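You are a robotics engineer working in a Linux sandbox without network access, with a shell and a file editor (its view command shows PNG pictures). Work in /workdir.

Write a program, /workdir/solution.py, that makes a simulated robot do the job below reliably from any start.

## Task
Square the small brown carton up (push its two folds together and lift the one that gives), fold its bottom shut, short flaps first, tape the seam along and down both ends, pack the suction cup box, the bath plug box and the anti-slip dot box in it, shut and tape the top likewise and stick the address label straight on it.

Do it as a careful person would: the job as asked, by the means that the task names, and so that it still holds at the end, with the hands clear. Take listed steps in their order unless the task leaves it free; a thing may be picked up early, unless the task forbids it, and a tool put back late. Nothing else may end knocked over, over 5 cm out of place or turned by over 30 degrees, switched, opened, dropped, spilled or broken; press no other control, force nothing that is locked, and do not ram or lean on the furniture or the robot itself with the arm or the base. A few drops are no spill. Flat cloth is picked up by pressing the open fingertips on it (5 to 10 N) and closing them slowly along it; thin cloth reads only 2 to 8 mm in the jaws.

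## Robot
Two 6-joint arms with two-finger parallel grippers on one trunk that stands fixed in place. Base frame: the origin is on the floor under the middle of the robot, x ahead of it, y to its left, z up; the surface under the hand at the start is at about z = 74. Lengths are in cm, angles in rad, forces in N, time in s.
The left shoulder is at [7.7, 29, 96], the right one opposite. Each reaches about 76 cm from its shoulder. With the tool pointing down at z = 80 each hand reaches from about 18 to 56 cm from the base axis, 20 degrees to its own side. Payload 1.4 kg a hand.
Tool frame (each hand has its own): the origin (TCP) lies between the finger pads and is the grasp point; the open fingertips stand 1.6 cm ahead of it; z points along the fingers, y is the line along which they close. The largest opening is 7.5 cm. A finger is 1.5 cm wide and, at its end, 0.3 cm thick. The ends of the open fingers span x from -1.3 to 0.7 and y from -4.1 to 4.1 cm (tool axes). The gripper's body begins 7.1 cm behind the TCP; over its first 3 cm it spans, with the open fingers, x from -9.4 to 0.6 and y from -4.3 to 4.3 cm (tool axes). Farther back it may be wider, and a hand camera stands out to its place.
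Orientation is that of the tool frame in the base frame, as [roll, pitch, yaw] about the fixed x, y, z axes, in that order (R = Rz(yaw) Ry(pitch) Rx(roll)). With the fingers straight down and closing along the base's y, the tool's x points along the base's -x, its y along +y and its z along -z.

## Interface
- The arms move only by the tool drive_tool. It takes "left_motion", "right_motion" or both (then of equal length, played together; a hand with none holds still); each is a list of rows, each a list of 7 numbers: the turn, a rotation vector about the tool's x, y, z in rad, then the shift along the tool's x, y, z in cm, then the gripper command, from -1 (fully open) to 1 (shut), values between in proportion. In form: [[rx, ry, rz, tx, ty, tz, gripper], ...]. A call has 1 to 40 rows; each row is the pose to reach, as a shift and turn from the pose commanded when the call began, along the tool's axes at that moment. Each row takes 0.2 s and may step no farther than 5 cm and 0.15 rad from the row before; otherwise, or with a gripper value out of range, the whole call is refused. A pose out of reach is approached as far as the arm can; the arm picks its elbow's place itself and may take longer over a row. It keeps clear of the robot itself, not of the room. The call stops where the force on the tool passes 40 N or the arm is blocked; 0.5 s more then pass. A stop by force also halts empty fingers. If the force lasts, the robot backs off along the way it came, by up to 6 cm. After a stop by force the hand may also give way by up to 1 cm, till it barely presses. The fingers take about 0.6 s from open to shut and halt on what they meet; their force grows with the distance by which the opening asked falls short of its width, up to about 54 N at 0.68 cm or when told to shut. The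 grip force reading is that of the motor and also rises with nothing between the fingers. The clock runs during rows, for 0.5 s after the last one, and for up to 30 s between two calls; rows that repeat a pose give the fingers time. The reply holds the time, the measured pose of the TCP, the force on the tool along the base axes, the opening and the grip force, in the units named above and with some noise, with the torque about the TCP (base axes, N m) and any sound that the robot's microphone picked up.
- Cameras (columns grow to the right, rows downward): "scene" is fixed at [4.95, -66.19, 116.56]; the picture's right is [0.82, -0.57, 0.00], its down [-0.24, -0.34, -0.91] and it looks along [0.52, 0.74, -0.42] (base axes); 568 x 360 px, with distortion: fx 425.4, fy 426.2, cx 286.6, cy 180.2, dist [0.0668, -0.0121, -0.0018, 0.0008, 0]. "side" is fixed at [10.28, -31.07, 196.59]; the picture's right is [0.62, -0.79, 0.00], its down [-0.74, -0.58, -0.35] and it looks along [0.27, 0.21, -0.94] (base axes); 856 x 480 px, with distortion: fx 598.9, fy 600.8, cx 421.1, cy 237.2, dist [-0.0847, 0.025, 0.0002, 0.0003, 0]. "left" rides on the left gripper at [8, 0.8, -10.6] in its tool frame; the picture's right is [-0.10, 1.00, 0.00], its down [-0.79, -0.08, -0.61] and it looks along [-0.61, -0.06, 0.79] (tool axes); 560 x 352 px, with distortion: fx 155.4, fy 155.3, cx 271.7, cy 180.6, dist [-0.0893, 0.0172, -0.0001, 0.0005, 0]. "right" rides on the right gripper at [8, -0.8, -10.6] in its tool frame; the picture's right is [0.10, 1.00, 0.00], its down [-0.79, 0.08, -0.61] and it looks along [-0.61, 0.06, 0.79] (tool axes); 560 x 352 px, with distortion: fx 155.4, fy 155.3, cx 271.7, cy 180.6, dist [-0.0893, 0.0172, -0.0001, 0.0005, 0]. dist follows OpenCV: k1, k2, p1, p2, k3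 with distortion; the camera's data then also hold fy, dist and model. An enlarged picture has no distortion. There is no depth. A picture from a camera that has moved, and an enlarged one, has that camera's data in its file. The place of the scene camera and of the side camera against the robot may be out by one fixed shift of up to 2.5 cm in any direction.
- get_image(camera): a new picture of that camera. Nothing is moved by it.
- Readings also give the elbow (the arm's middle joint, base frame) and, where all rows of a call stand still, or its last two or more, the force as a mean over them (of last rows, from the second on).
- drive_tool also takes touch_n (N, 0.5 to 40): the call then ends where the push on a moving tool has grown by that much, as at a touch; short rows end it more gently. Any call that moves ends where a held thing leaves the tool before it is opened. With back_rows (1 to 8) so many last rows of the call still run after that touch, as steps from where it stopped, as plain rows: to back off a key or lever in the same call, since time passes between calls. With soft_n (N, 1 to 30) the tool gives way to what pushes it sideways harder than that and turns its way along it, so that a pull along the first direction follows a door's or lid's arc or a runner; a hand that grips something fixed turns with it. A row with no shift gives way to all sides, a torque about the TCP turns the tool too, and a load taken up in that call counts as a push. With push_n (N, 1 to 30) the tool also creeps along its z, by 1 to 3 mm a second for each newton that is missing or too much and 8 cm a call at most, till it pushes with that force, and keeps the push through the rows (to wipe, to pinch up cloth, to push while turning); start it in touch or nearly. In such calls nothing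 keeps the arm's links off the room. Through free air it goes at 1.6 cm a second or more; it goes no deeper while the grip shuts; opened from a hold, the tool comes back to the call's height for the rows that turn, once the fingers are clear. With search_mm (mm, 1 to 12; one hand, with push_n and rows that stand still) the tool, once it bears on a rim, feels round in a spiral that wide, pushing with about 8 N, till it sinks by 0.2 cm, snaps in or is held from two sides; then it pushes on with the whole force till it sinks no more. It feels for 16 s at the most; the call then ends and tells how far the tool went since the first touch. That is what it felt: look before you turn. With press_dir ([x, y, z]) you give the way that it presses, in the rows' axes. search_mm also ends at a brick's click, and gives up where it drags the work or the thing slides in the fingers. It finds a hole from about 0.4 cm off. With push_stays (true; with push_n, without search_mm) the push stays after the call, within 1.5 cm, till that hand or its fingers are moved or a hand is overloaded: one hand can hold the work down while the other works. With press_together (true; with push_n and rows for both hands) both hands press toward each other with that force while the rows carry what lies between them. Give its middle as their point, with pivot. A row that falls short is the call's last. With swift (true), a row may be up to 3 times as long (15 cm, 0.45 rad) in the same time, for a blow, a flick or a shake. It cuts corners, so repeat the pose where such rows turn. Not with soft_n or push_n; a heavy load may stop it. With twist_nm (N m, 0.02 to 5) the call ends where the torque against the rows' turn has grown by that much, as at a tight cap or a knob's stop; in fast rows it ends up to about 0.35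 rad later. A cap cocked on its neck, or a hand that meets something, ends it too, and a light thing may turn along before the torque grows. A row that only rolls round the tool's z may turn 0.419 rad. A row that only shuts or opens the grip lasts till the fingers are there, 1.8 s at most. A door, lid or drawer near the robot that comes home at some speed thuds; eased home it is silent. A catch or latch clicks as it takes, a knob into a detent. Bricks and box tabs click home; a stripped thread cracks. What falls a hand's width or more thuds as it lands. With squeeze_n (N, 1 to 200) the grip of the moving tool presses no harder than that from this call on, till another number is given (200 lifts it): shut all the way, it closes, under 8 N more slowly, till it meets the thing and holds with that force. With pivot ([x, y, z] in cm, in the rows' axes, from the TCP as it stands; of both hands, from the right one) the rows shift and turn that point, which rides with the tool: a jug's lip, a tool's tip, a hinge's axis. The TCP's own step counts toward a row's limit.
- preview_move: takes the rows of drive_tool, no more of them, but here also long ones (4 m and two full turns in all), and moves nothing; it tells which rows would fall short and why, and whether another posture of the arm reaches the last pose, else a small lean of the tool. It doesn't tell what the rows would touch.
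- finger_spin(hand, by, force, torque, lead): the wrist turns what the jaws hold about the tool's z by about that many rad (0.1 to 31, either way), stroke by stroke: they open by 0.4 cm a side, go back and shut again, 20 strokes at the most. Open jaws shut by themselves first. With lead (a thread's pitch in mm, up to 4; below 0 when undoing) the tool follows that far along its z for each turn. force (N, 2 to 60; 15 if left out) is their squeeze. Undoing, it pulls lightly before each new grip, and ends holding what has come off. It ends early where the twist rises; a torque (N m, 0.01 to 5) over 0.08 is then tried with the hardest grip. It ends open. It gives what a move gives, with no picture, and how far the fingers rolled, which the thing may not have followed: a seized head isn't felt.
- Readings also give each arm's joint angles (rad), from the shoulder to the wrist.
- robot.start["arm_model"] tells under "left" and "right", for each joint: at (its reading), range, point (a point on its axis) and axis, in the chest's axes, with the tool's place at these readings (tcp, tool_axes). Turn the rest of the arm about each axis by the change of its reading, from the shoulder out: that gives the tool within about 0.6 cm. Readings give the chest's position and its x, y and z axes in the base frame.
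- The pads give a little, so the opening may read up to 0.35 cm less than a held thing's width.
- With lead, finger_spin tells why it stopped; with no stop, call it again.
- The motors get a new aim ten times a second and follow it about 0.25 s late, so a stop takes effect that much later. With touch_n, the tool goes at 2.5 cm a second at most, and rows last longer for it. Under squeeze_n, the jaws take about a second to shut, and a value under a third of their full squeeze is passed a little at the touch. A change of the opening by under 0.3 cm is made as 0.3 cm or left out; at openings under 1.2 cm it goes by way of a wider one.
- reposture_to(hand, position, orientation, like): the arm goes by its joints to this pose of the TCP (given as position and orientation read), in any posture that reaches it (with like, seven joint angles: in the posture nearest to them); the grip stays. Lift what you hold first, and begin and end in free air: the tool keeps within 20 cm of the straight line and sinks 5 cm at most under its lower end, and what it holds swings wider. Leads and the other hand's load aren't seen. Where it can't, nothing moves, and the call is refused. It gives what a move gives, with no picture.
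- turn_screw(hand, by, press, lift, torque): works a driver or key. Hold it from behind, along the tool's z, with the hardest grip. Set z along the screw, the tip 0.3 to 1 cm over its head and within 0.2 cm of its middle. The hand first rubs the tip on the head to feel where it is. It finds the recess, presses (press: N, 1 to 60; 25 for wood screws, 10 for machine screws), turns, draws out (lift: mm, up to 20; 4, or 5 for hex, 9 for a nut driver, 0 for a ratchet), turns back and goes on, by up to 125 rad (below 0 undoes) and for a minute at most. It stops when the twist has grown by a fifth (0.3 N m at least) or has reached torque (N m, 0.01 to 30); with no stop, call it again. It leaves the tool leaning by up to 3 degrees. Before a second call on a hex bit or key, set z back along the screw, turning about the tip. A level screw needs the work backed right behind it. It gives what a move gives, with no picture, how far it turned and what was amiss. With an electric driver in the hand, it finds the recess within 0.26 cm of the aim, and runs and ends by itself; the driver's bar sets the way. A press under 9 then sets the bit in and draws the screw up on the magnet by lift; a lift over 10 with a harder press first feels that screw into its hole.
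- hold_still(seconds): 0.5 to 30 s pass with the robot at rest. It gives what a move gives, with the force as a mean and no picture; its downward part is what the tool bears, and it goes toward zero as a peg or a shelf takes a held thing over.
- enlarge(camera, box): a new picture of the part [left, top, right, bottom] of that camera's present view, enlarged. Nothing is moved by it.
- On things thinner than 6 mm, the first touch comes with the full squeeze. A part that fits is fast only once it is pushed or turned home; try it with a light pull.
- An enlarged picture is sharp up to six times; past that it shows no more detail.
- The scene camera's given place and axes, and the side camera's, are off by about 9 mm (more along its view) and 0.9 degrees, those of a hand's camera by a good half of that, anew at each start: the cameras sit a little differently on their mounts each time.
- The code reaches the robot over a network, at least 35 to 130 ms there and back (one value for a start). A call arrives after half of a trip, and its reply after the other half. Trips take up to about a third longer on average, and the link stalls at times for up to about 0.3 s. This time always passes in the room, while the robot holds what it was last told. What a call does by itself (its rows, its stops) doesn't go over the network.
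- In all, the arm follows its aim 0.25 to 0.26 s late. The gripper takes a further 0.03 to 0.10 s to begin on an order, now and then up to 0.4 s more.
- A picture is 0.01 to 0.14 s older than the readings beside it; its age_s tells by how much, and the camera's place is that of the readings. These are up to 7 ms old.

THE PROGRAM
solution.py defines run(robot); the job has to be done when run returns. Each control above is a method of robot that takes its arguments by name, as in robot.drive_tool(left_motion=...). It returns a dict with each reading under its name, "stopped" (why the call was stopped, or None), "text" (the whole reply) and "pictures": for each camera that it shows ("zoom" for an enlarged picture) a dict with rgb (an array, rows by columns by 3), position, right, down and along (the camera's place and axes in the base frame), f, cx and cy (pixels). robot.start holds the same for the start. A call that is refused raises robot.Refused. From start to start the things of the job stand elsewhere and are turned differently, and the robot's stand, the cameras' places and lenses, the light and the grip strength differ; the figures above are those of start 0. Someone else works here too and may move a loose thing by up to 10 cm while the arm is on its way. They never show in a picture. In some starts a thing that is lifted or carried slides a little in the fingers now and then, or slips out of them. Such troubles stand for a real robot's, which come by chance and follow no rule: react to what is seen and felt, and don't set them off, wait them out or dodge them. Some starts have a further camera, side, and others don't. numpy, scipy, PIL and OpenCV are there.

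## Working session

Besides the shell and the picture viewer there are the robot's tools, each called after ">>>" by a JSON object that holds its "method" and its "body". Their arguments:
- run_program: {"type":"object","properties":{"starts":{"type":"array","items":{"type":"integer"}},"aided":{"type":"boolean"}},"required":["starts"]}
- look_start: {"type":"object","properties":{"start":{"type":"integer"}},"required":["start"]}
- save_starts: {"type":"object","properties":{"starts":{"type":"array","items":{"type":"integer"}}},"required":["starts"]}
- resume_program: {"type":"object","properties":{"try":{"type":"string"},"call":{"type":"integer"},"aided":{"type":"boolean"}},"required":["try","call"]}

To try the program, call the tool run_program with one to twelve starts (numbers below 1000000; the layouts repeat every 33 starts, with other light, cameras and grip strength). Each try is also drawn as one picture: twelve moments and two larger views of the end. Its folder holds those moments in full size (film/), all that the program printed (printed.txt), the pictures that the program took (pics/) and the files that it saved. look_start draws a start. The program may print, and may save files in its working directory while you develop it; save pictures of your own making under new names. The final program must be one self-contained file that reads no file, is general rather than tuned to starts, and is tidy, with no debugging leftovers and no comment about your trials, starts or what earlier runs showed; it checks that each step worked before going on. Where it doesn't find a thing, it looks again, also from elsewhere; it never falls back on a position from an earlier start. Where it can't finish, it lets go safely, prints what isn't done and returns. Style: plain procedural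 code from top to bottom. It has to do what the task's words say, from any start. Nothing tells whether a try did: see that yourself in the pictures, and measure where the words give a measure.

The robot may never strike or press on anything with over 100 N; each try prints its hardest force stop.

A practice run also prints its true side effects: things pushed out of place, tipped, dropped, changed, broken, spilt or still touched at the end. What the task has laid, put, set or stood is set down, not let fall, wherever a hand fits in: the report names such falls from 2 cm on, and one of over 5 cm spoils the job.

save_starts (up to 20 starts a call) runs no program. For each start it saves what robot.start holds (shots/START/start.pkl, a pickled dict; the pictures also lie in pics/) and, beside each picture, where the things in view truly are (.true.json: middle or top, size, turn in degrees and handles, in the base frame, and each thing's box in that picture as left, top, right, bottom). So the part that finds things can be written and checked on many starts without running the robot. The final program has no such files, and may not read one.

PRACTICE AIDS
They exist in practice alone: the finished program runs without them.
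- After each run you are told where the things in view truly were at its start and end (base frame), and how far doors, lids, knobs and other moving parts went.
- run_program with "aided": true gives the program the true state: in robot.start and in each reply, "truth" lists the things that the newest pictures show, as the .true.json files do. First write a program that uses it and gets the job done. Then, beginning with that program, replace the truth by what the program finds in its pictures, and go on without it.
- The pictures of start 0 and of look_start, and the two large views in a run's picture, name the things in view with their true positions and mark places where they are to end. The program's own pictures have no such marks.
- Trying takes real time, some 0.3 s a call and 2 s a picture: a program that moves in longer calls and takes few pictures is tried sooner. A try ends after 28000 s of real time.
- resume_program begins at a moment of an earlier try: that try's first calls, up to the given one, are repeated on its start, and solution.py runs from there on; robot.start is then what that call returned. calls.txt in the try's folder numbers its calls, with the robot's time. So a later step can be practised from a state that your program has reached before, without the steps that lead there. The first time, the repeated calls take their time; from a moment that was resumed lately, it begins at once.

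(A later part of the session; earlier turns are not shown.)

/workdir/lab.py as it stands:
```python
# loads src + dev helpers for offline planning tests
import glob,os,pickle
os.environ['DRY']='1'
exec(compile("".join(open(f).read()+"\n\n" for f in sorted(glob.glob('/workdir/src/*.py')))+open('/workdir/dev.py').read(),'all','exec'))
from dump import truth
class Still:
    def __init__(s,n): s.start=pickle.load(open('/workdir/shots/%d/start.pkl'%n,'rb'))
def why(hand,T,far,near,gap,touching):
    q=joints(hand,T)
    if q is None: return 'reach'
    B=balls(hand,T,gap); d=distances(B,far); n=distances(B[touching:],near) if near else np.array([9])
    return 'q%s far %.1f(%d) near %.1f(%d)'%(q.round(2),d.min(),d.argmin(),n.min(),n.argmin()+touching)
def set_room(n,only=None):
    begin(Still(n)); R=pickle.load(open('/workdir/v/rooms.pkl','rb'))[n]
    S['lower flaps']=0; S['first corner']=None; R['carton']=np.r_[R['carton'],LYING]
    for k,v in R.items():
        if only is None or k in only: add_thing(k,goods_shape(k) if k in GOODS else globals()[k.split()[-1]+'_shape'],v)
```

View /workdir/v/a.jpg

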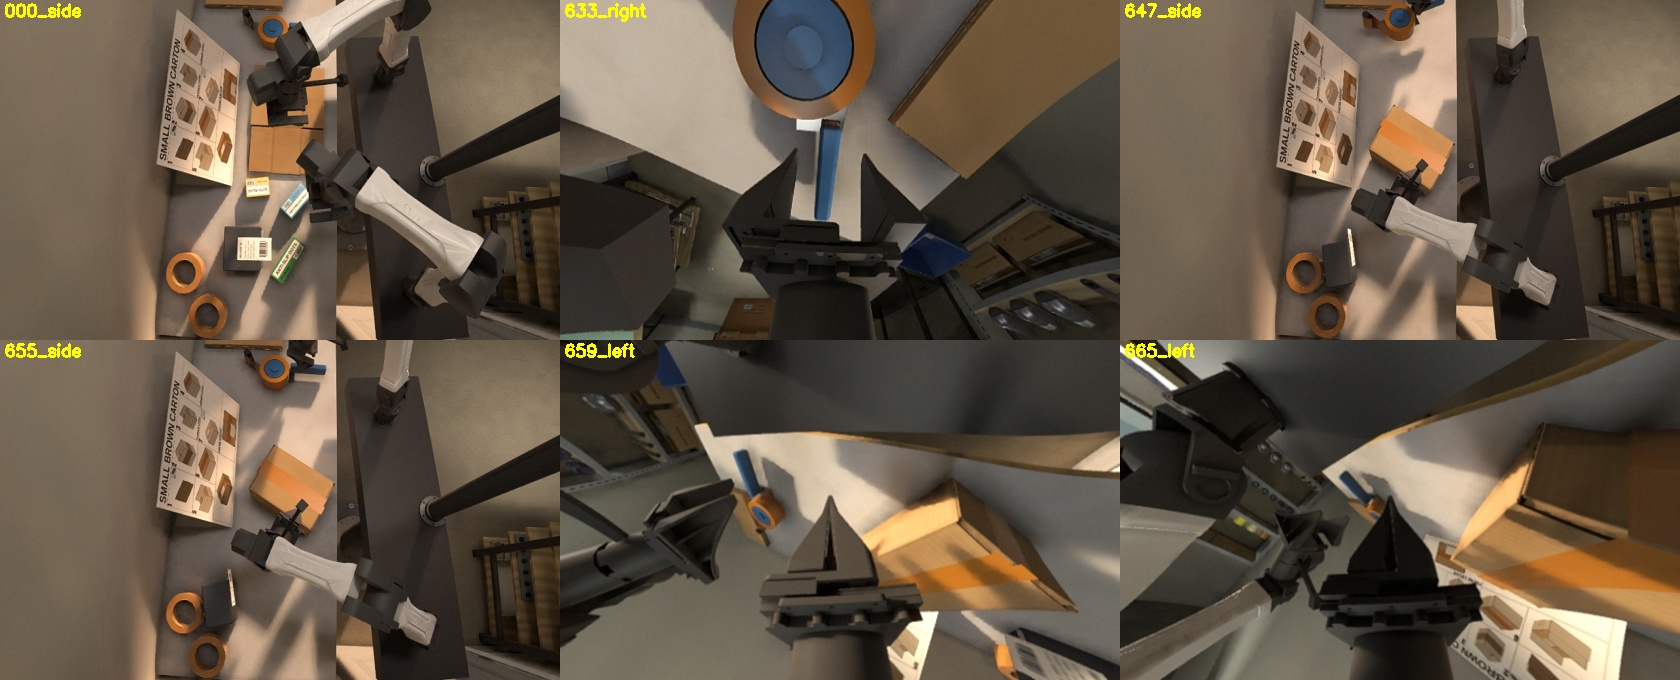

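```bash
cd /workdir && cat > v/strip.py <<'E'
import sys,cv2,numpy as np,glob,os
d='runs/%s/pics/'%sys.argv[1]; cam=sys.argv[2]; lo,hi=map(int,sys.argv[3:5]); x0,y0,x1,y1=map(int,sys.argv[5:9]); W=int(sys.argv[9]) if len(sys.argv)>9 else 210
ns=sorted(int(os.path.basename(p).split('_')[0]) for p in glob.glob(d+'*_%s.png'%cam)); ims=[]
for n in ns:
    if lo<=n<=hi:
        im=cv2.imread(d+'%03d_%s.png'%(n,cam))[y0:y1,x0:x1]; im=cv2.resize(im,(W,int(W*(y1-y0)/(x1-x0))),interpolation=cv2.INTER_AREA); cv2.putText(im,str(n),(4,16),0,0.55,(0,255,255),2); ims.append(im)
k=1680//W
while len(ims)%k: ims.append(ims[0]*0)
cv2.imwrite('v/a.jpg',np.vstack([np.hstack(ims[i:i+k]) for i in range(0,len(ims),k)]))
E
python v/strip.py 102_start422 side 0 245 220 150 560 480
```

```text
(no output)
```

View /workdir/v/a.jpg

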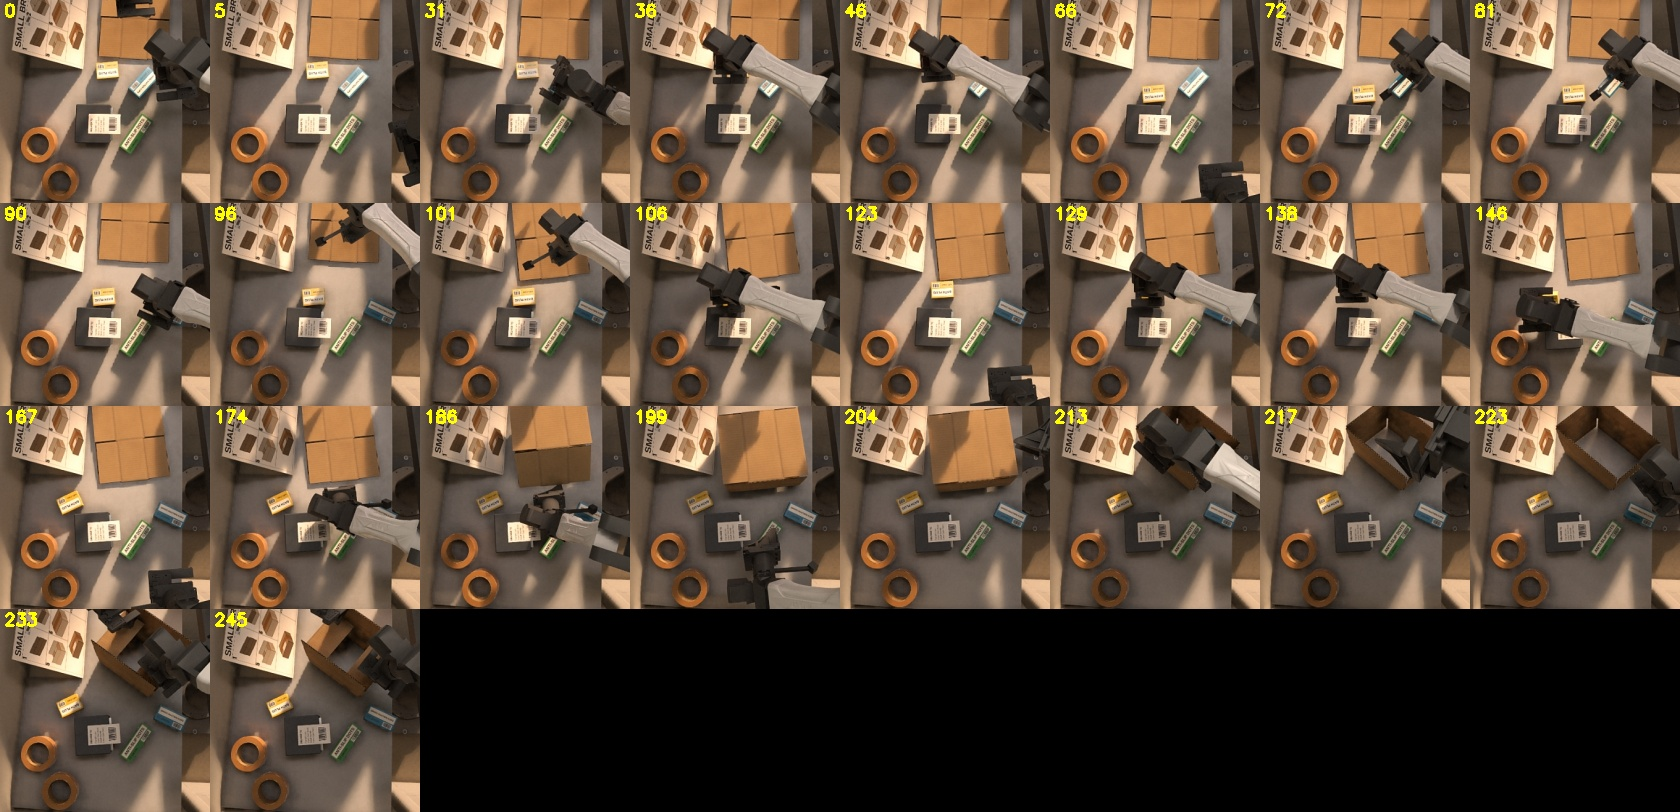

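```bash
cd /workdir && python v/strip.py 102_start422 side 246 560 220 150 560 480
```

```text
(no output)
```

View /workdir/v/a.jpg

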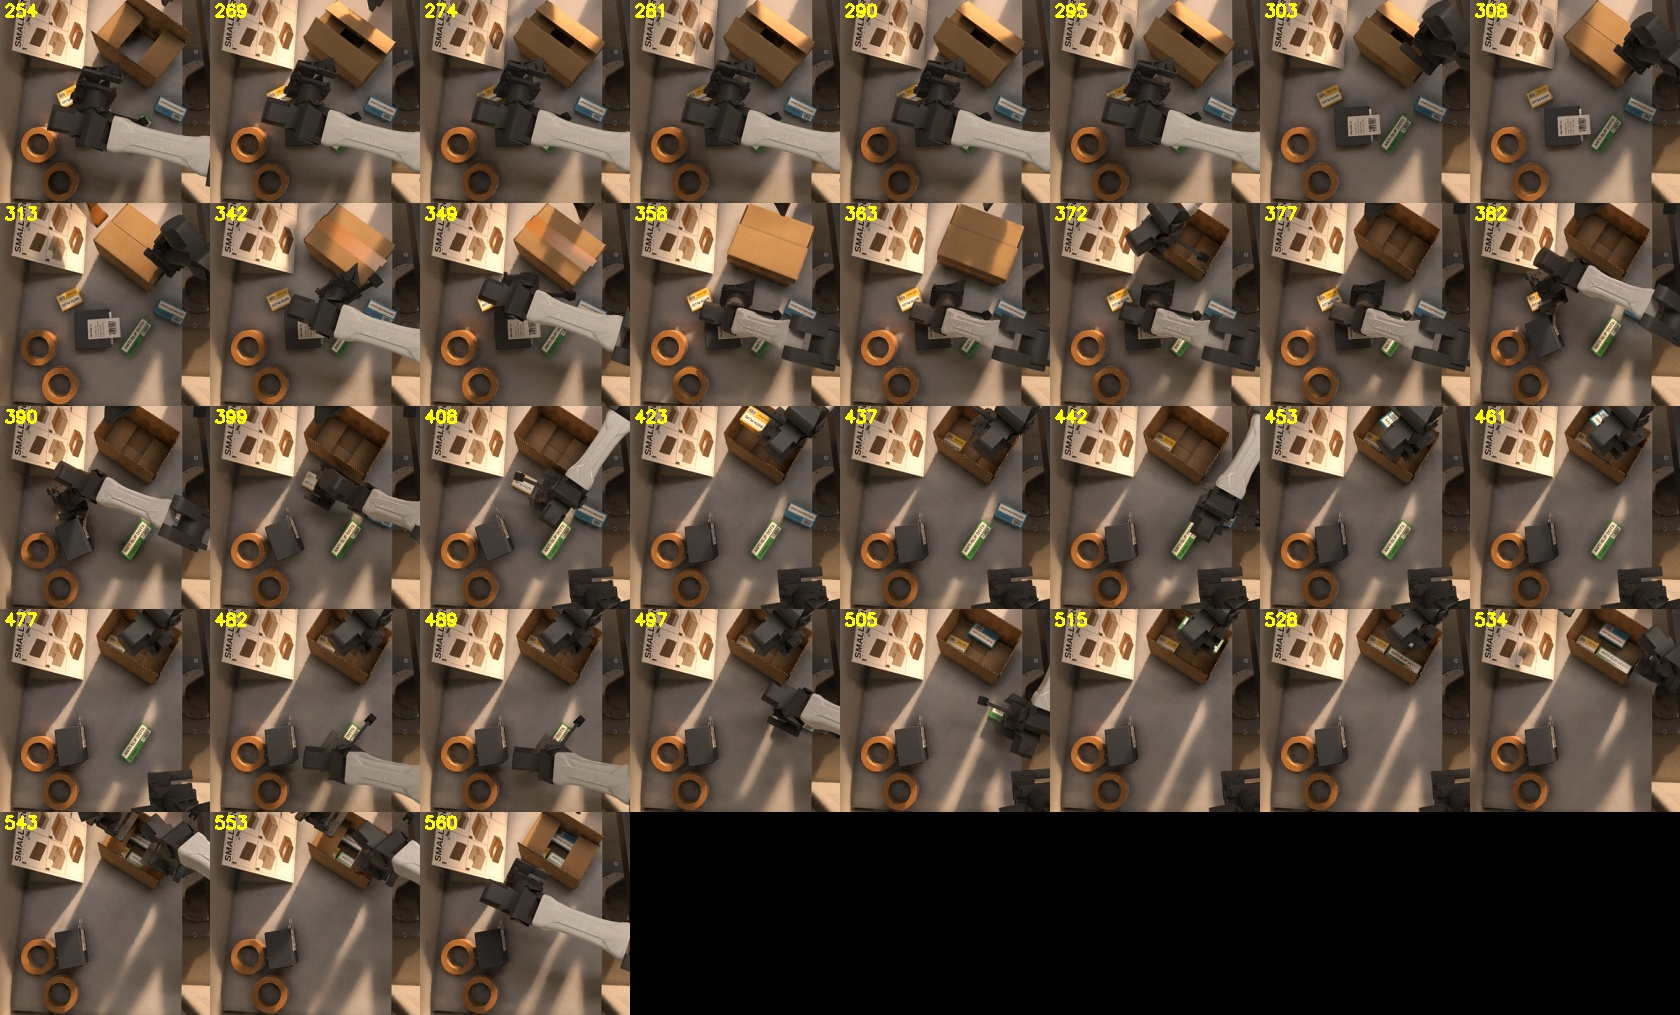

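```bash
cd /workdir && cat src/30_sight.py; cat runs/102_start422/pics/376_left.json 2>/dev/null | head -c 600; ls runs/102_start422/pics | grep -E '^3[5-8]' | grep png | tr '\n' ' '; grep -l "json" k[5-7]*.py
```

```text
# ---------------------------------------------------------------- seeing
# A thing is a set of coloured blocks that depends on a few numbers; these are fitted to the edges in the pictures.

COLOURS = {  # hue, its spread, least and most saturation, in the plane of log(red / green) and log(blue / green)
    "card": (304.5, 14, 0.2, 0.56), "tape": (301, 11, 0.54, 2.0), "yellow": (283, 9, 0.5, 2.0), "brown": (303, 22, 0.17, 2.0),
    "green": (220, 25, 0.3, 2.0), "blue": (158, 13, 0.35, 2.0), "steel blue": (136, 12, 0.35, 2.0)}
PALER_FROM = {"yellow": 0.9, "green": 0.75, "blue": 0.75}  # above this lightness a box's thin rim is blurred with its white print
CAMERA_SPREAD = (np.repeat((0.7, 1.5), 3), vec(0.35, 0.35, 0.35, 0.1, 0.1, 0.12, 0.3, 0.8, 1.5, 3.5, 1.4, 2.5, 0.35, 0.35, 0.25))  # fixed, on a hand
VIEW_SPREAD = (np.repeat((0.03, 0.05), 3), np.repeat((0.4, 0.15), 3))
FINGER_RIM = ((0.6, 4.12, 1.2), (0.6, 4.18, 0.5), (0.6, 4.36, -0.5), (0.6, 4.6, -1.5), (0.6, 5.02, -2.5), (0.6, 5.46, -3.5), (0.6, 5.86, -4.5),
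              (0.4, 3.75, 1.2), (-0.6, 3.75, 0.5), (-1.5, 3.75, -0.5), (-2.2, 3.75, -1.5), (-2.9, 3.75, -2.5), (-3.5, 3.75, -3.5))
CORNERS = np.array([(x, y, z) for x in (-1, 1) for y in (-1, 1) for z in (-1, 1)], float)
EDGES = [(i, j) for i in range(8) for j in range(i) if np.abs(CORNERS[i] - CORNERS[j]).sum() == 2]


def likeness(colours, kind):
    """From 0 to 1, how well white-balanced colours match a kind."""
    logs = np.log(colours + 0.05)
    red, blue, light = logs[..., 0] - logs[..., 1], logs[..., 2] - logs[..., 1], colours.mean(axis=-1)
    saturation = np.hypot(red, blue)
    if kind in COLOURS:
        hue, spread, least, most = COLOURS[kind]
        off = np.abs(wrap(np.degrees(np.arctan2(blue, red)) - hue))
        if kind in PALER_FROM:
            pale = np.clip(light / PALER_FROM[kind], 1, 1.4)
            least, spread = max(least / 3, 0.13) + (least - max(least / 3, 0.13)) * (1.4 - pale) / 0.4, spread * pale
        return np.clip(np.minimum(2 - 1.5 * off / spread, 0.5 + np.minimum(saturation - least, most - saturation) / 0.1), 0, 1)
    if kind == "dark":
        return np.clip(2.5 - light / 0.18, 0, 1)
    grey = np.clip(2.5 - saturation / 0.08, 0, 1)
    return grey * np.clip(light / 0.2 - 2.2 if kind == "white" else np.minimum(light / 0.1 - 3, (blue - red) / 0.06 + 1.3), 0, 1)


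def painted_over(rgb):
    """The picture with the print on the small boxes covered in their own colours."""
    plain = np.ptp(np.log(rgb + 0.05), axis=2) < 0.6
    for kind, _ in GOODS.values():
        like = (likeness(rgb, kind) > 0.4).astype(np.uint8)
        for outline in cv2.findContours(cv2.dilate(like, np.ones((5, 5))), cv2.RETR_EXTERNAL, cv2.CHAIN_APPROX_SIMPLE)[0]:
            if cv2.contourArea(outline) > 80:
                hull = cv2.erode(cv2.fillConvexPoly(0 * like, cv2.convexHull(outline), 1), np.ones((5, 5))) > 0
                if like[hull].sum() > 0.25 * hull.sum():
                    rgb[hull & plain & (like == 0)] = np.median(rgb[hull & (like > 0)], axis=0)
    return rgb


def make_view(camera, picture):
    """A picture with its white balanced, its camera's data and the arms as they stood."""
    rgb = cv2.GaussianBlur(np.asarray(picture["rgb"], np.float32), (0, 0), 0.7)
    some = rgb[::4, ::4].reshape(-1, 3)
    greys = some[(np.ptp(np.log(some + 8), axis=1) < 0.3) & (some.max(axis=1) < 250)]
    white = np.median(greys[greys.sum(axis=1) >= np.percentile(greys.sum(axis=1), 65)], axis=0) if len(greys) else vec(140, 140, 140)
    axes = Rotation.from_matrix(np.column_stack([picture[axis] for axis in ("right", "down", "along")])).as_matrix()
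    view = dict(camera=camera, rgb=painted_over((rgb / white).astype(np.float32)), mount=frame(axes, picture["position"]), numbers=np.zeros(6),
                focus=vec(picture["f"], picture.get("fy", picture["f"])), middle=vec(picture["cx"], picture["cy"]),
                lens=np.asarray(picture.get("dist", np.zeros(5)), float))
    if camera in HANDS:
        view.update(mount=inv(S["read"][camera]) @ view["mount"], joints=joints(camera, S["read"][camera], AS_READ))
    S["cameras"].setdefault(camera, dict(numbers=np.zeros(15 if camera in HANDS else 6), seat=np.zeros(3)))
    view["T"] = camera_pose(view)
    view["hidden"] = arms_in(view)
    return view


def nudge(numbers):
    """The pose for a turn in degrees and a shift."""
    return frame(cv2.Rodrigues(np.radians(numbers[:3]))[0], numbers[3:6])


def camera_pose(view, numbers=None):
    """A camera's numbers are the error of its mount and, for a hand's camera, its arm's joint offsets and shift."""
    camera = S["cameras"][view["camera"]]
    numbers = camera["numbers"] if numbers is None else numbers
    T = view["mount"] @ frame(None, camera["seat"]) @ nudge(numbers) @ nudge(view["numbers"])
    if view["camera"] in HANDS:
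        return arm_chain(view["camera"], view["joints"], skew_for(view["camera"], numbers[6:12], numbers[12:]))[0] @ T
    return T


def project(view, points):
    """Pixels of points; those behind the camera or far outside its view get a place well off the picture."""
    d = at(inv(view["T"]), points)
    depth = np.maximum(d[..., 2], 1e-3)
    x, y = d[..., 0] / depth, d[..., 1] / depth
    k1, k2, p1, p2, k3 = view["lens"]
    r = np.minimum(x * x + y * y, 9.0)
    scale = 1 + r * (k1 + r * (k2 + r * k3)) if view["camera"] in HANDS else 1 + np.minimum(r, 1) * (k1 + np.minimum(r, 1) * k2)
    bent = np.stack([x * scale + 2 * p1 * x * y + p2 * (r + 2 * x * x), y * scale + p1 * (r + 2 * y * y) + 2 * p2 * x * y], axis=-1)
    return np.clip(bent * view["focus"] + view["middle"], -5e3, 5e3)


def arms_in(view):
    """Mask of the picture where the robot and what it holds may be."""
    mask = np.zeros(view["rgb"].shape[:2], np.uint8)
    eye, circle = view["T"][:3, 3], np.array([(cos(a), sin(a)) for a in range(0, 360, 30)])
    for hand in HANDS:
        own, B = hand == view["camera"], standing(hand)
        shoulder, elbow = arm_chain(hand, reached(hand, S["pose"][hand]))[1][:2]
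        B = np.vstack([B] + [np.r_[shoulder + (elbow - shoulder) * t, 4.5] for t in (0, 0.25, 0.5)])
        groups = [np.arange(0, FINGERS, 2), np.arange(1, FINGERS, 2)] + [[i] for i in range(FINGERS, len(B))]
        for group in groups:
            outline = []
            for ball in B[group]:
                to = ball[:3] - eye
                radius = ball[3] + (0.4 if own else 1.2)
                if to @ view["T"][:3, 2] > 2 * radius and not (own and np.linalg.norm(to) < 10.5 and len(group) == 1):
                    side = unit(cross(to, view["T"][:3, 1]))
                    outline.append(project(view, ball[:3] + radius * circle @ np.array([side, unit(cross(to, side))])))
            if outline:
                cv2.fillConvexPoly(mask, cv2.convexHull(np.vstack(outline).astype(np.int32)), 1)
    return mask


def colours_at(view, pixels):
    """Colours at pixels, and whether each of these lies in the picture and is not hidden by the robot."""
    flat = pixels.reshape(-1, 2).astype(np.float32)
    flat = np.vstack([flat, np.zeros((-len(flat) % 256, 2), np.float32)]).reshape(-1, 256, 2)
    count = pixels[..., 0].size
    colours = cv2.remap(view["rgb"], flat, None, cv2.INTER_LINEAR, borderMode=cv2.BORDER_REPLICATE).reshape(-1, 3)[:count]
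    hidden = cv2.remap(view["hidden"], flat, None, cv2.INTER_NEAREST, borderValue=1).ravel()[:count]
    return colours.reshape(*pixels.shape[:-1], 3), hidden.reshape(pixels.shape[:-1]) == 0


def seat_camera(hand, views):
    """Find how a hand's camera is shifted on its mount from the rims of the open fingers in its pictures."""
    own = [view for view in views if view["camera"] == hand]
    lightest = dict(own[0], rgb=np.minimum(np.max([view["rgb"] for view in own], axis=0), 0.6), hidden=0 * own[0]["hidden"], T=own[0]["mount"])
    for step in (0.2, 0.04):
        shifts, contrast = S["cameras"][hand]["seat"] + step * np.array(list(product(range(-8, 9), range(-8, 9), range(-14, 15)))), 0
        for (x, y, z), side in product(FINGER_RIM, (1, -1)):
            pixels, out = project(lightest, vec(x, side * y, z) - shifts @ lightest["T"][:3, :3].T), vec(2 * side * np.sign(y - 4), 0)
            contrast += (colours_at(lightest, pixels + out)[0] - colours_at(lightest, pixels - out)[0]).sum(axis=1)
        S["cameras"][hand]["seat"] = shifts[contrast.argmax()]
    for view in own:
        view["T"] = camera_pose(view)


def first_hit(eye, points, blocks):
    """For the rays from the eye through points: the first block met (-1 for none), its distance and its face's normal."""
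    R, p, half = blocks
    rays = (points - eye) / np.linalg.norm(points - eye, axis=1)[:, None]
    origin, way = np.einsum("bi,bij->bj", eye - p, R)[:, None], rays @ R + 1e-12
    middle, width = -origin / way, half[:, None] / np.abs(way)
    enter, leave = (middle - width).max(axis=2), (middle + width).min(axis=2)
    enter = np.where((enter < leave) & (enter > 0), enter, np.inf)
    which, each = enter.argmin(axis=0), np.arange(len(points))
    distance, face = enter[which, each], (middle - width)[which, each].argmax(axis=1)
    return np.where(np.isfinite(distance), which, -1), distance, R[which, :, face]


def coloured(name, numbers=None):
    return [part for part in parts_of(name, numbers) if part[2]]


def edge_points(parts):
    """Points on the blocks' edges: the block of each, and its place and its edge's direction in that block's frame."""
    owners, places, ways = [], [], []
    for index, (_, half, _) in enumerate(parts):
        for i, j in EDGES:
            a, b = CORNERS[i] * half, CORNERS[j] * half
            length = np.abs(a - b).sum()
            count = int(min(length / 1.3, 4 * math.sqrt(length) - 2) + 0.3)
            places += [(a + (b - a) * (k + 0.5) / count) / half for k in range(count)]
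            owners += [index] * count
            ways += [(b - a) / length] * count
    return np.array(owners), np.array(places), np.array(ways)


def placed(parts, owners, places):
    R, p, half = packed(parts)
    return np.einsum("nij,nj->ni", R[owners], places * half[owners]) + p[owners]


def find_edges(view, parts, samples, others, reach):
    """Look across a thing's visible edges for their place in a picture, up to `reach` pixels away.

    Gives the samples used, their normals in the picture, where along these the edges lie, and a weight for each."""
    owners, places, ways = samples
    eye, P = camera_pose(view)[:3, 3], placed(parts, owners, places)
    across = np.cross(np.einsum("nij,nj->ni", packed(parts)[0][owners], ways), P - eye)
    distance = np.linalg.norm(P - eye, axis=1)
    across *= (distance / view["focus"][0] / (np.linalg.norm(across, axis=1) + 1e-9))[:, None]
    blocks, use = packed(parts + others), np.flatnonzero(colours_at(view, project(view, P))[1])
    (a, far_a, face_a), (b, far_b, face_b) = (first_hit(eye, P[use] + across[use] * side, blocks) for side in (0.4, -0.4))
    flip = far_b < far_a
    inner, outer = np.where(flip, b, a), np.where(flip, a, b)
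    seen = (inner >= 0) & (inner < len(parts)) & (np.abs(np.minimum(far_a, far_b) - distance[use]) < 0.45)
    across[use[~flip]] *= -1
    use, inner, outer, near, far = use[seen], inner[seen], outer[seen], np.minimum(far_a, far_b)[seen], np.maximum(far_a, far_b)[seen]
    kinds = np.array([kind for _, _, kind in parts + others] + [""])
    beyond, far_beyond, face_beyond = first_hit(eye, P[use] + across[use] * 2.5, blocks)
    _, _, face_within = first_hit(eye, P[use] - across[use] * 2.5, blocks)
    outline = (kinds[outer] != kinds[inner]) & (kinds[beyond] != kinds[inner])
    crease = (kinds[beyond] == kinds[inner]) & (np.abs((face_beyond * face_within).sum(axis=1)) < 0.8) & (np.abs((face_a * face_b).sum(axis=1)) < 0.8)[seen]
    step = (kinds[outer] == kinds[inner]) & (kinds[beyond] == kinds[inner]) & (far - near > 2)
    use, inner, outline = (v[outline | crease | step] for v in (use, inner, outline))
    if not len(use):
        return use, np.zeros((0, 2)), np.zeros(0), np.zeros(0), outline
    pixels = project(view, P[use])
    tangents = project(view, P[use] + 0.02 * np.einsum("nij,nj->ni", packed(parts)[0][owners[use]], ways[use])) - pixels
    tangents /= np.linalg.norm(tangents, axis=1)[:, None] + 1e-12
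    normals = tangents[:, ::-1] * vec(1, -1)
    normals *= np.sign((normals * (project(view, P[use] + across[use]) - pixels)).sum(axis=1))[:, None]
    offsets = np.arange(-reach - 3, reach + 4)
    colours, shown = colours_at(view, pixels[:, None, None] + normals[:, None, None] * offsets[:, None, None] + tangents[:, None, None] * vec(-1.5, 0, 1.5)[:, None])
    colours, shown = colours.mean(axis=2), shown.all(axis=2)
    like = np.zeros(shown.shape)
    for kind in set(kinds[inner]):
        like[kinds[inner] == kind] = likeness(colours[kinds[inner] == kind], kind)
    contrast = np.linalg.norm(np.sqrt(colours[:, 2:]) - np.sqrt(colours[:, :-2]), axis=2)
    before, here, after = contrast[:, 1:-3], contrast[:, 2:-2], contrast[:, 3:-1]
    inside, outside = np.maximum(like[:, :-6], like[:, 1:-5]), like[:, 6:]
    worth = here / (here + 0.05) * (here >= before) * (here > after) * (here > 0.015) * shown[:, :-6] * shown[:, 6:]
    worth *= np.where(outline[:, None], inside * (1 - 0.85 * outside), 0.4 * inside * outside)
    best = (worth / (1 + (offsets[3:-3] / reach) ** 2)).argmax(axis=1)
    each = np.arange(len(use))
    before, here, after = before[each, best], here[each, best], after[each, best]
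    found = offsets[3:-3][best] + 0.5 * (before - after) / np.minimum(before - 2 * here + after, -1e-6)
    return use, normals, (normals * pixels).sum(axis=1) + found, worth[each, best], outline


def camera_slopes(view):
    """How a view's own numbers would have to change to stand in for each of its camera's."""
    numbers = S["cameras"][view["camera"]]["numbers"]
    steps = [inv(view["T"]) @ camera_pose(view, numbers + 0.01 * axis) for axis in np.eye(len(numbers))]
    return np.array([np.r_[np.degrees([D[2, 1], D[0, 2], D[1, 0]]), D[:3, 3]] for D in steps]).T / 0.01


def fit(views, spreads, reaches=(14, 9, 6, 4, 3), calibrate=False):
    """Adjust things, each within about its spread, and the views' errors to the edges in the pictures.

    Each thing is left with the doubt in its numbers, the count of its outline's points in view and the share of them found."""
    things, cameras = S["things"], sorted({view["camera"] for view in views}) if calibrate else []
    owners = [things[name] for name in spreads] + views + [S["cameras"][camera] for camera in cameras]
    starts = np.cumsum([0] + [len(owner["numbers"]) for owner in owners])
    columns = {id(owner): slice(a, b) for owner, a, b in zip(owners, starts, starts[1:])}
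    expected = np.r_[np.concatenate([numbers_of(name) for name in spreads]), np.zeros(starts[-1] - starts[len(spreads)])]
    spread = 1e-4 + np.concatenate(list(spreads.values()) + [VIEW_SPREAD[view["camera"] in HANDS] for view in views]
                                   + [CAMERA_SPREAD[camera in HANDS] for camera in cameras])
    samples = {name: edge_points(coloured(name)) for name in spreads}
    for reach in reaches:
        parts, rows, misses, weights = {name: coloured(name) for name in things}, [], [], []
        for name in spreads:
            P, found_count, count = placed(parts[name], *samples[name][:2]), 0, 0
            slopes = np.stack([placed(coloured(name, numbers_of(name) + 0.01 * axis), *samples[name][:2]) - P for axis in np.eye(len(spreads[name]))], 2) / 0.01
            others = [part for key, more in parts.items() if key != name for part in more] + [SLAB]
            for view in views:
                use, normals, found, worth, outline = find_edges(view, parts[name], samples[name], others, reach)
                here = (normals * project(view, P[use])).sum(axis=1)
                pull = np.column_stack([((normals * project(view, P[use] + 0.01 * axis)).sum(axis=1) - here) / 0.01 for axis in np.eye(3)])
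                row, own_pull = np.zeros((len(use), starts[-1])), pull @ view["T"][:3, :3]
                row[:, columns[id(things[name])]] = np.einsum("ni,nij->nj", pull, slopes[use])
                row[:, columns[id(view)]] = -np.hstack([np.radians(np.cross(at(inv(view["T"]), P[use]), own_pull)), own_pull])
                if calibrate:
                    row[:, columns[id(S["cameras"][view["camera"]])]] = row[:, columns[id(view)]] @ camera_slopes(view)
                blur = np.hypot(1, 0.12 * np.linalg.norm(pull, axis=1))
                rows, misses, weights = rows + [row / blur[:, None]], misses + [(found - here) / blur], weights + [worth]
                found_count, count = found_count + ((np.abs(found - here) < 2 * blur) & (worth > 0.15))[outline].sum(), count + outline.sum()
            things[name].update(count=count, share=found_count / max(count, 1))
        J, miss, weight = np.vstack(rows), np.concatenate(misses), np.concatenate(weights)
        now, step = np.concatenate([owner["numbers"] for owner in owners]), np.zeros(starts[-1])
        for scale in (0.6, 0.4, 0.25, 0.2, 0.2):
            w = weight / (1 + ((miss - J @ step) / (scale * reach)) ** 2) ** 2 / (reach / 2.5) ** 2
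            normal = (J.T * w) @ J + np.diag(spread ** -2.0)
            step = np.linalg.solve(normal, (J.T * w) @ miss + (expected - now) / spread ** 2)
        doubt = np.sqrt(np.diag(np.linalg.inv(normal)))
        for owner in owners:
            owner.update(numbers=(now + step)[columns[id(owner)]], doubt=doubt[columns[id(owner)]])
        for view in views:
            view["T"] = camera_pose(view)


def colour_map(views, kind, points):
    """How far the views agree that points have a colour."""
    total, count = 0.0, 0.3
    for view in views:
        colours, shown = colours_at(view, project(view, points))
        away = np.linalg.norm(points - view["T"][:3, 3], axis=-1)
        shown &= first_hit(view["T"][:3, 3], points.reshape(-1, 3), packed([SLAB]))[1].reshape(away.shape) > away
        weight = shown * np.clip(view["focus"][0] * (view["T"][2, 3] - TABLE) / away ** 2 / 2, 0.05, 1)
        total, count = total + weight * likeness(colours, kind), count + weight
    return total / count


def marks(parts):
    """For each colour of some blocks, points just within their rims and just outside, with the weight of each."""
    found = {}
    for kind in {kind for _, _, kind in parts if kind}:
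        alike, rims = [part for part in parts if part[2] == kind], {1: [], -1: []}
        band = np.clip(0.2 * max(half[:2].min() for _, half, _ in alike), 0.7, 2.5)
        for (T, half, _), sign in product(alike, rims):
            a, b = np.maximum(half[:2] - sign * band, 0.1)
            xs, ys = (np.linspace(-end, end, 2 + int(end / band / 1.5)) for end in (a, b))
            heights = (-half[2], half[2]) if half[2] > 1 else (half[2],)
            rims[sign] += list(at(T, list(product(xs, (-b, b), heights)) + list(product((-a, a), ys[1:-1], heights))))
        inner, outer = (np.array(rim)[np.unique(np.round(np.array(rim) / band / 2), axis=0, return_index=True)[1]] for rim in rims.values())
        outer = outer[distances(np.c_[outer, np.zeros(len(outer))], packed(alike)) > 0.6 * band]
        found[kind] = np.vstack([inner, outer]), np.r_[np.full(len(inner), 1 / len(inner)), np.full(len(outer), -1 / len(outer))]
    return found


def search(views, parts, middle, reach, yaws, taken=None):
    """The likeliest few x, y and turn, within reach of a place and outside what is taken, for blocks that are given at zero."""
    wanted = marks(parts)
    rim = int(max(np.linalg.norm(points[:, :2], axis=1).max() for points, _ in wanted.values())) + 2
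    grid = np.stack(np.meshgrid(*[np.arange(-reach - rim, reach + rim + 1.0)] * 2, [0.0], indexing="ij"), -1)[:, :, 0] + (*middle[:2], 0)
    scores = np.zeros((len(yaws), 2 * reach + 1, 2 * reach + 1))
    if taken:
        places = grid[rim:-rim, rim:-rim].reshape(-1, 3) + UP * (TABLE + 0.6)
        scores -= ((distances(np.c_[places, np.ones(len(places))], taken) < 0) | (over_table(places) < 0)).reshape(scores.shape[1:])
    for kind, (points, weights) in wanted.items():
        heights = (2 * points[:, 2]).round() / 2
        maps = {height: colour_map(views, kind, grid + UP * height) for height in set(heights)}
        for score, yaw in zip(scores, yaws):
            for (x, y, _), height, weight in zip((points @ turn(UP, yaw).T + rim).round().astype(int), heights, weights / len(wanted)):
                score += weight * maps[height][x:x + 2 * reach + 1, y:y + 2 * reach + 1]
    found = []
    for _ in range(6):
        k, x, y = np.unravel_index(scores.argmax(), scores.shape)
        found.append((scores[k, x, y], vec(middle[0] + x - reach, middle[1] + y - reach, yaws[k])))
        scores[np.abs(np.subtract(yaws, yaws[k])) < 25, max(0, x - 2):x + 3, max(0, y - 2):y + 3] = -1
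    return found
{"position": [38.02, 14.06, 83.21], "right": [0.25, 0.5852, -0.7714], "down": [0.8525, 0.2448, 0.462], "along": [0.4591, -0.7731, -0.4377], "f": 155.4, "cx": 271.7, "cy": 180.6, "fy": 155.3, "dist": [-0.0893, 0.0172, -0.0001, 0.0005, 0], "model": "radial", "age_s": 0.027}355_scene.png 356_right.png 357_left.png 358_side.png 360_scene.png 361_right.png 362_left.png 363_side.png 369_scene.png 370_right.png 371_left.png 372_side.png 374_scene.png 375_right.png 376_left.png 377_side.png 379_scene.png 380_right.png 381_left.png 382_side.png 389_scene.png k73.py
```

```bash
cd /workdir && cat k73.py | head -50; cat b.py | head -40; grep -n "def keep_look" -A22 dev.py
```

```text
exec(open('/workdir/lab.py').read())
import json
n,old=pickle.load(open('runs/089_start398/ck_s4.pkl','rb')); restore_state(old)
print('carton',numbers_of('carton').round(1),'table',numbers_of('table').round(1))
numbers_of('carton')[:3]=50.45,8.9,60.8
fs=sorted(glob.glob('runs/088_start398/pics/*.png')); views=[]
for cam in S['cameras']:
    f=[f for f in fs if f.endswith(cam+'.png')][-1]; print(f)
    if cam in HANDS: continue
    p=json.load(open(f[:-3]+'json')); p['rgb']=cv2.imread(f)[...,::-1].copy()
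    for h in HANDS: S['pose'][h]=S['aim'][h]=tool((25,np.sign(ARM_BASE[h][1])*33,99),-UP,(-1,0,0))
    views.append(make_view(cam,p))
t=locate(views,'gun',vec(62,-12,70),13); print(t['numbers'].round(1),t['share'],t['count'])
print('room',grip_room("right","gun",numbers_of("gun"),WORKING_GRIP,around("gun")), 'edge',over_table(numbers_of('gun')))
for step in (3,1.5):
    P=handy_places(step); print(step,len(P),[(p.round(1),round(float(l),1)) for p,l in sorted(P,key=lambda p:-p[1])[:4]])
far=around('gun'); res=[]
for way,lean,(x,h) in product((1,-1),range(-20,71,5),((-8.5, 2.4), (-13, 3.3), (-14.5, 3.3), (-16, 3.3))):
    g=gun_grip(way,lean,x,h); a=grip_room('right','gun',numbers_of('gun'),g,far)
    if a>0 and handle_room(g)>.3: res.append((round(float(max([shifting_room('right','gun',p,g,far) for p,_ in P],default=-9)),2),round(float(a),2),way,lean,x))
print(len(res),sorted(res,reverse=True)[:5])
#!/usr/bin/env python3
# usage: b.py exp/NAME.py [RUNNO:CHECKPOINT]  -> builds solution.py for a dev run
import sys,glob,pickle
src="".join(open(f).read()+"\n\n" for f in sorted(glob.glob('/workdir/src/*.py')) if not f.endswith('99_main.py'))
res='RESUME = None\n'; info=dict(start=0,dir=None)
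if len(sys.argv)>2:
    r,c=sys.argv[2].split(':'); r,*s=r.split('/'); d=glob.glob(f'/workdir/runs/{int(r):03d}_start{s[0] if s else "*"}')[0]
    b=open(f'{d}/ck_{c}.pkl','rb').read(); res=f'RESUME = {b!r}\n'
    info=dict(start=int(d.split('start')[-1]),dir=d,call=pickle.loads(b)[0])
    print('resume try',d.split('/')[-1],'call',pickle.loads(b)[0])
code=src+open('/workdir/dev.py').read()+res+open(sys.argv[1]).read()
compile(code,'solution.py','exec')
open('/workdir/solution.py','w').write(code)
pickle.dump(info,open('/workdir/v/last_build.pkl','wb'))
204:def keep_look(robot, name, views, before=None, found=()):
205-    for k in ([name] if name != "survey" else ("carton", "gun", "feeder", *GOODS)):
206-        t = S["things"][k]; n = len(_LOG); true = true_place(robot, k) if robot.truth else None
207-        if k == "carton" and true is not None: del _LOG[n:]
208-        d = None if true is None else t["numbers"] - true
209-        if d is not None: d[2] = wrap(d[2], 180)
210-        moved = isinstance(before, dict) and np.abs((t["numbers"] - before["numbers"])[:8] / vec(1, 1, 4, 4, 8, 8, 8, 8)[:len(t["numbers"])]).max() > 1
211-        if moved or not isinstance(before, dict) or not well_seen(k) or len(found) > 1 or (d is not None and np.abs(d[:8] / vec(.8, .8, 3, 4, 10, 10, 16, 16)[:len(d)]).max() > 1):
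212-            log("#%d see" % robot.n, k[:7], t["numbers"][:2].round(1), t["numbers"][2:].round(1 if k == "in hand" else 0), *(() if d is None else ("err", d[:2].round(1), d[2:8].round().astype(int))), "s%.0f n%d d%.2f" % (100 * t["share"], t["count"], t["doubt"][:2].max()), *([[int(100 * quality(f)) for f in found]] * (len(found) > 1)))
213-    if not DRY:
214-        pickle.dump((name, plain_state(), before if isinstance(before, (str, type(None))) else before["numbers"], [v["dev"] for v in views], robot.truth), open("look_%03d_%s.pkl" % (robot.n, name[:4]), "wb"))
215-
216-
217-_make_view = make_view
218-def make_view(camera, picture):
219-    return dict(_make_view(camera, picture), dev=(camera, dict(picture, rgb=cv2.imencode(".jpg", picture["rgb"], [1, 97, cv2.IMWRITE_JPEG_SAMPLING_FACTOR, cv2.IMWRITE_JPEG_SAMPLING_FACTOR_444])[1]), {k: dict(S[k]) for k in ("read", "pose", "gap", "load", "skew")}))
220-def flap_state(robot, angle, lags, forces):
221-    if not robot.truth: return
222-    C, th, fl = true_carton(robot)
223-    log("  flap %d:" % angle, *["%.0f" % fl.get((s, 1), -99) for s in SIDES], "lag", np.round(lags, 1), "F", np.round(list(forces.values()), 1), *(() if C is None else ((C - carton()[0])[:2, 3].round(1),)))
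224-def told(trouble):
225-    return trouble if isinstance(trouble, Failed) else traceback.format_exc()[-700:]
```

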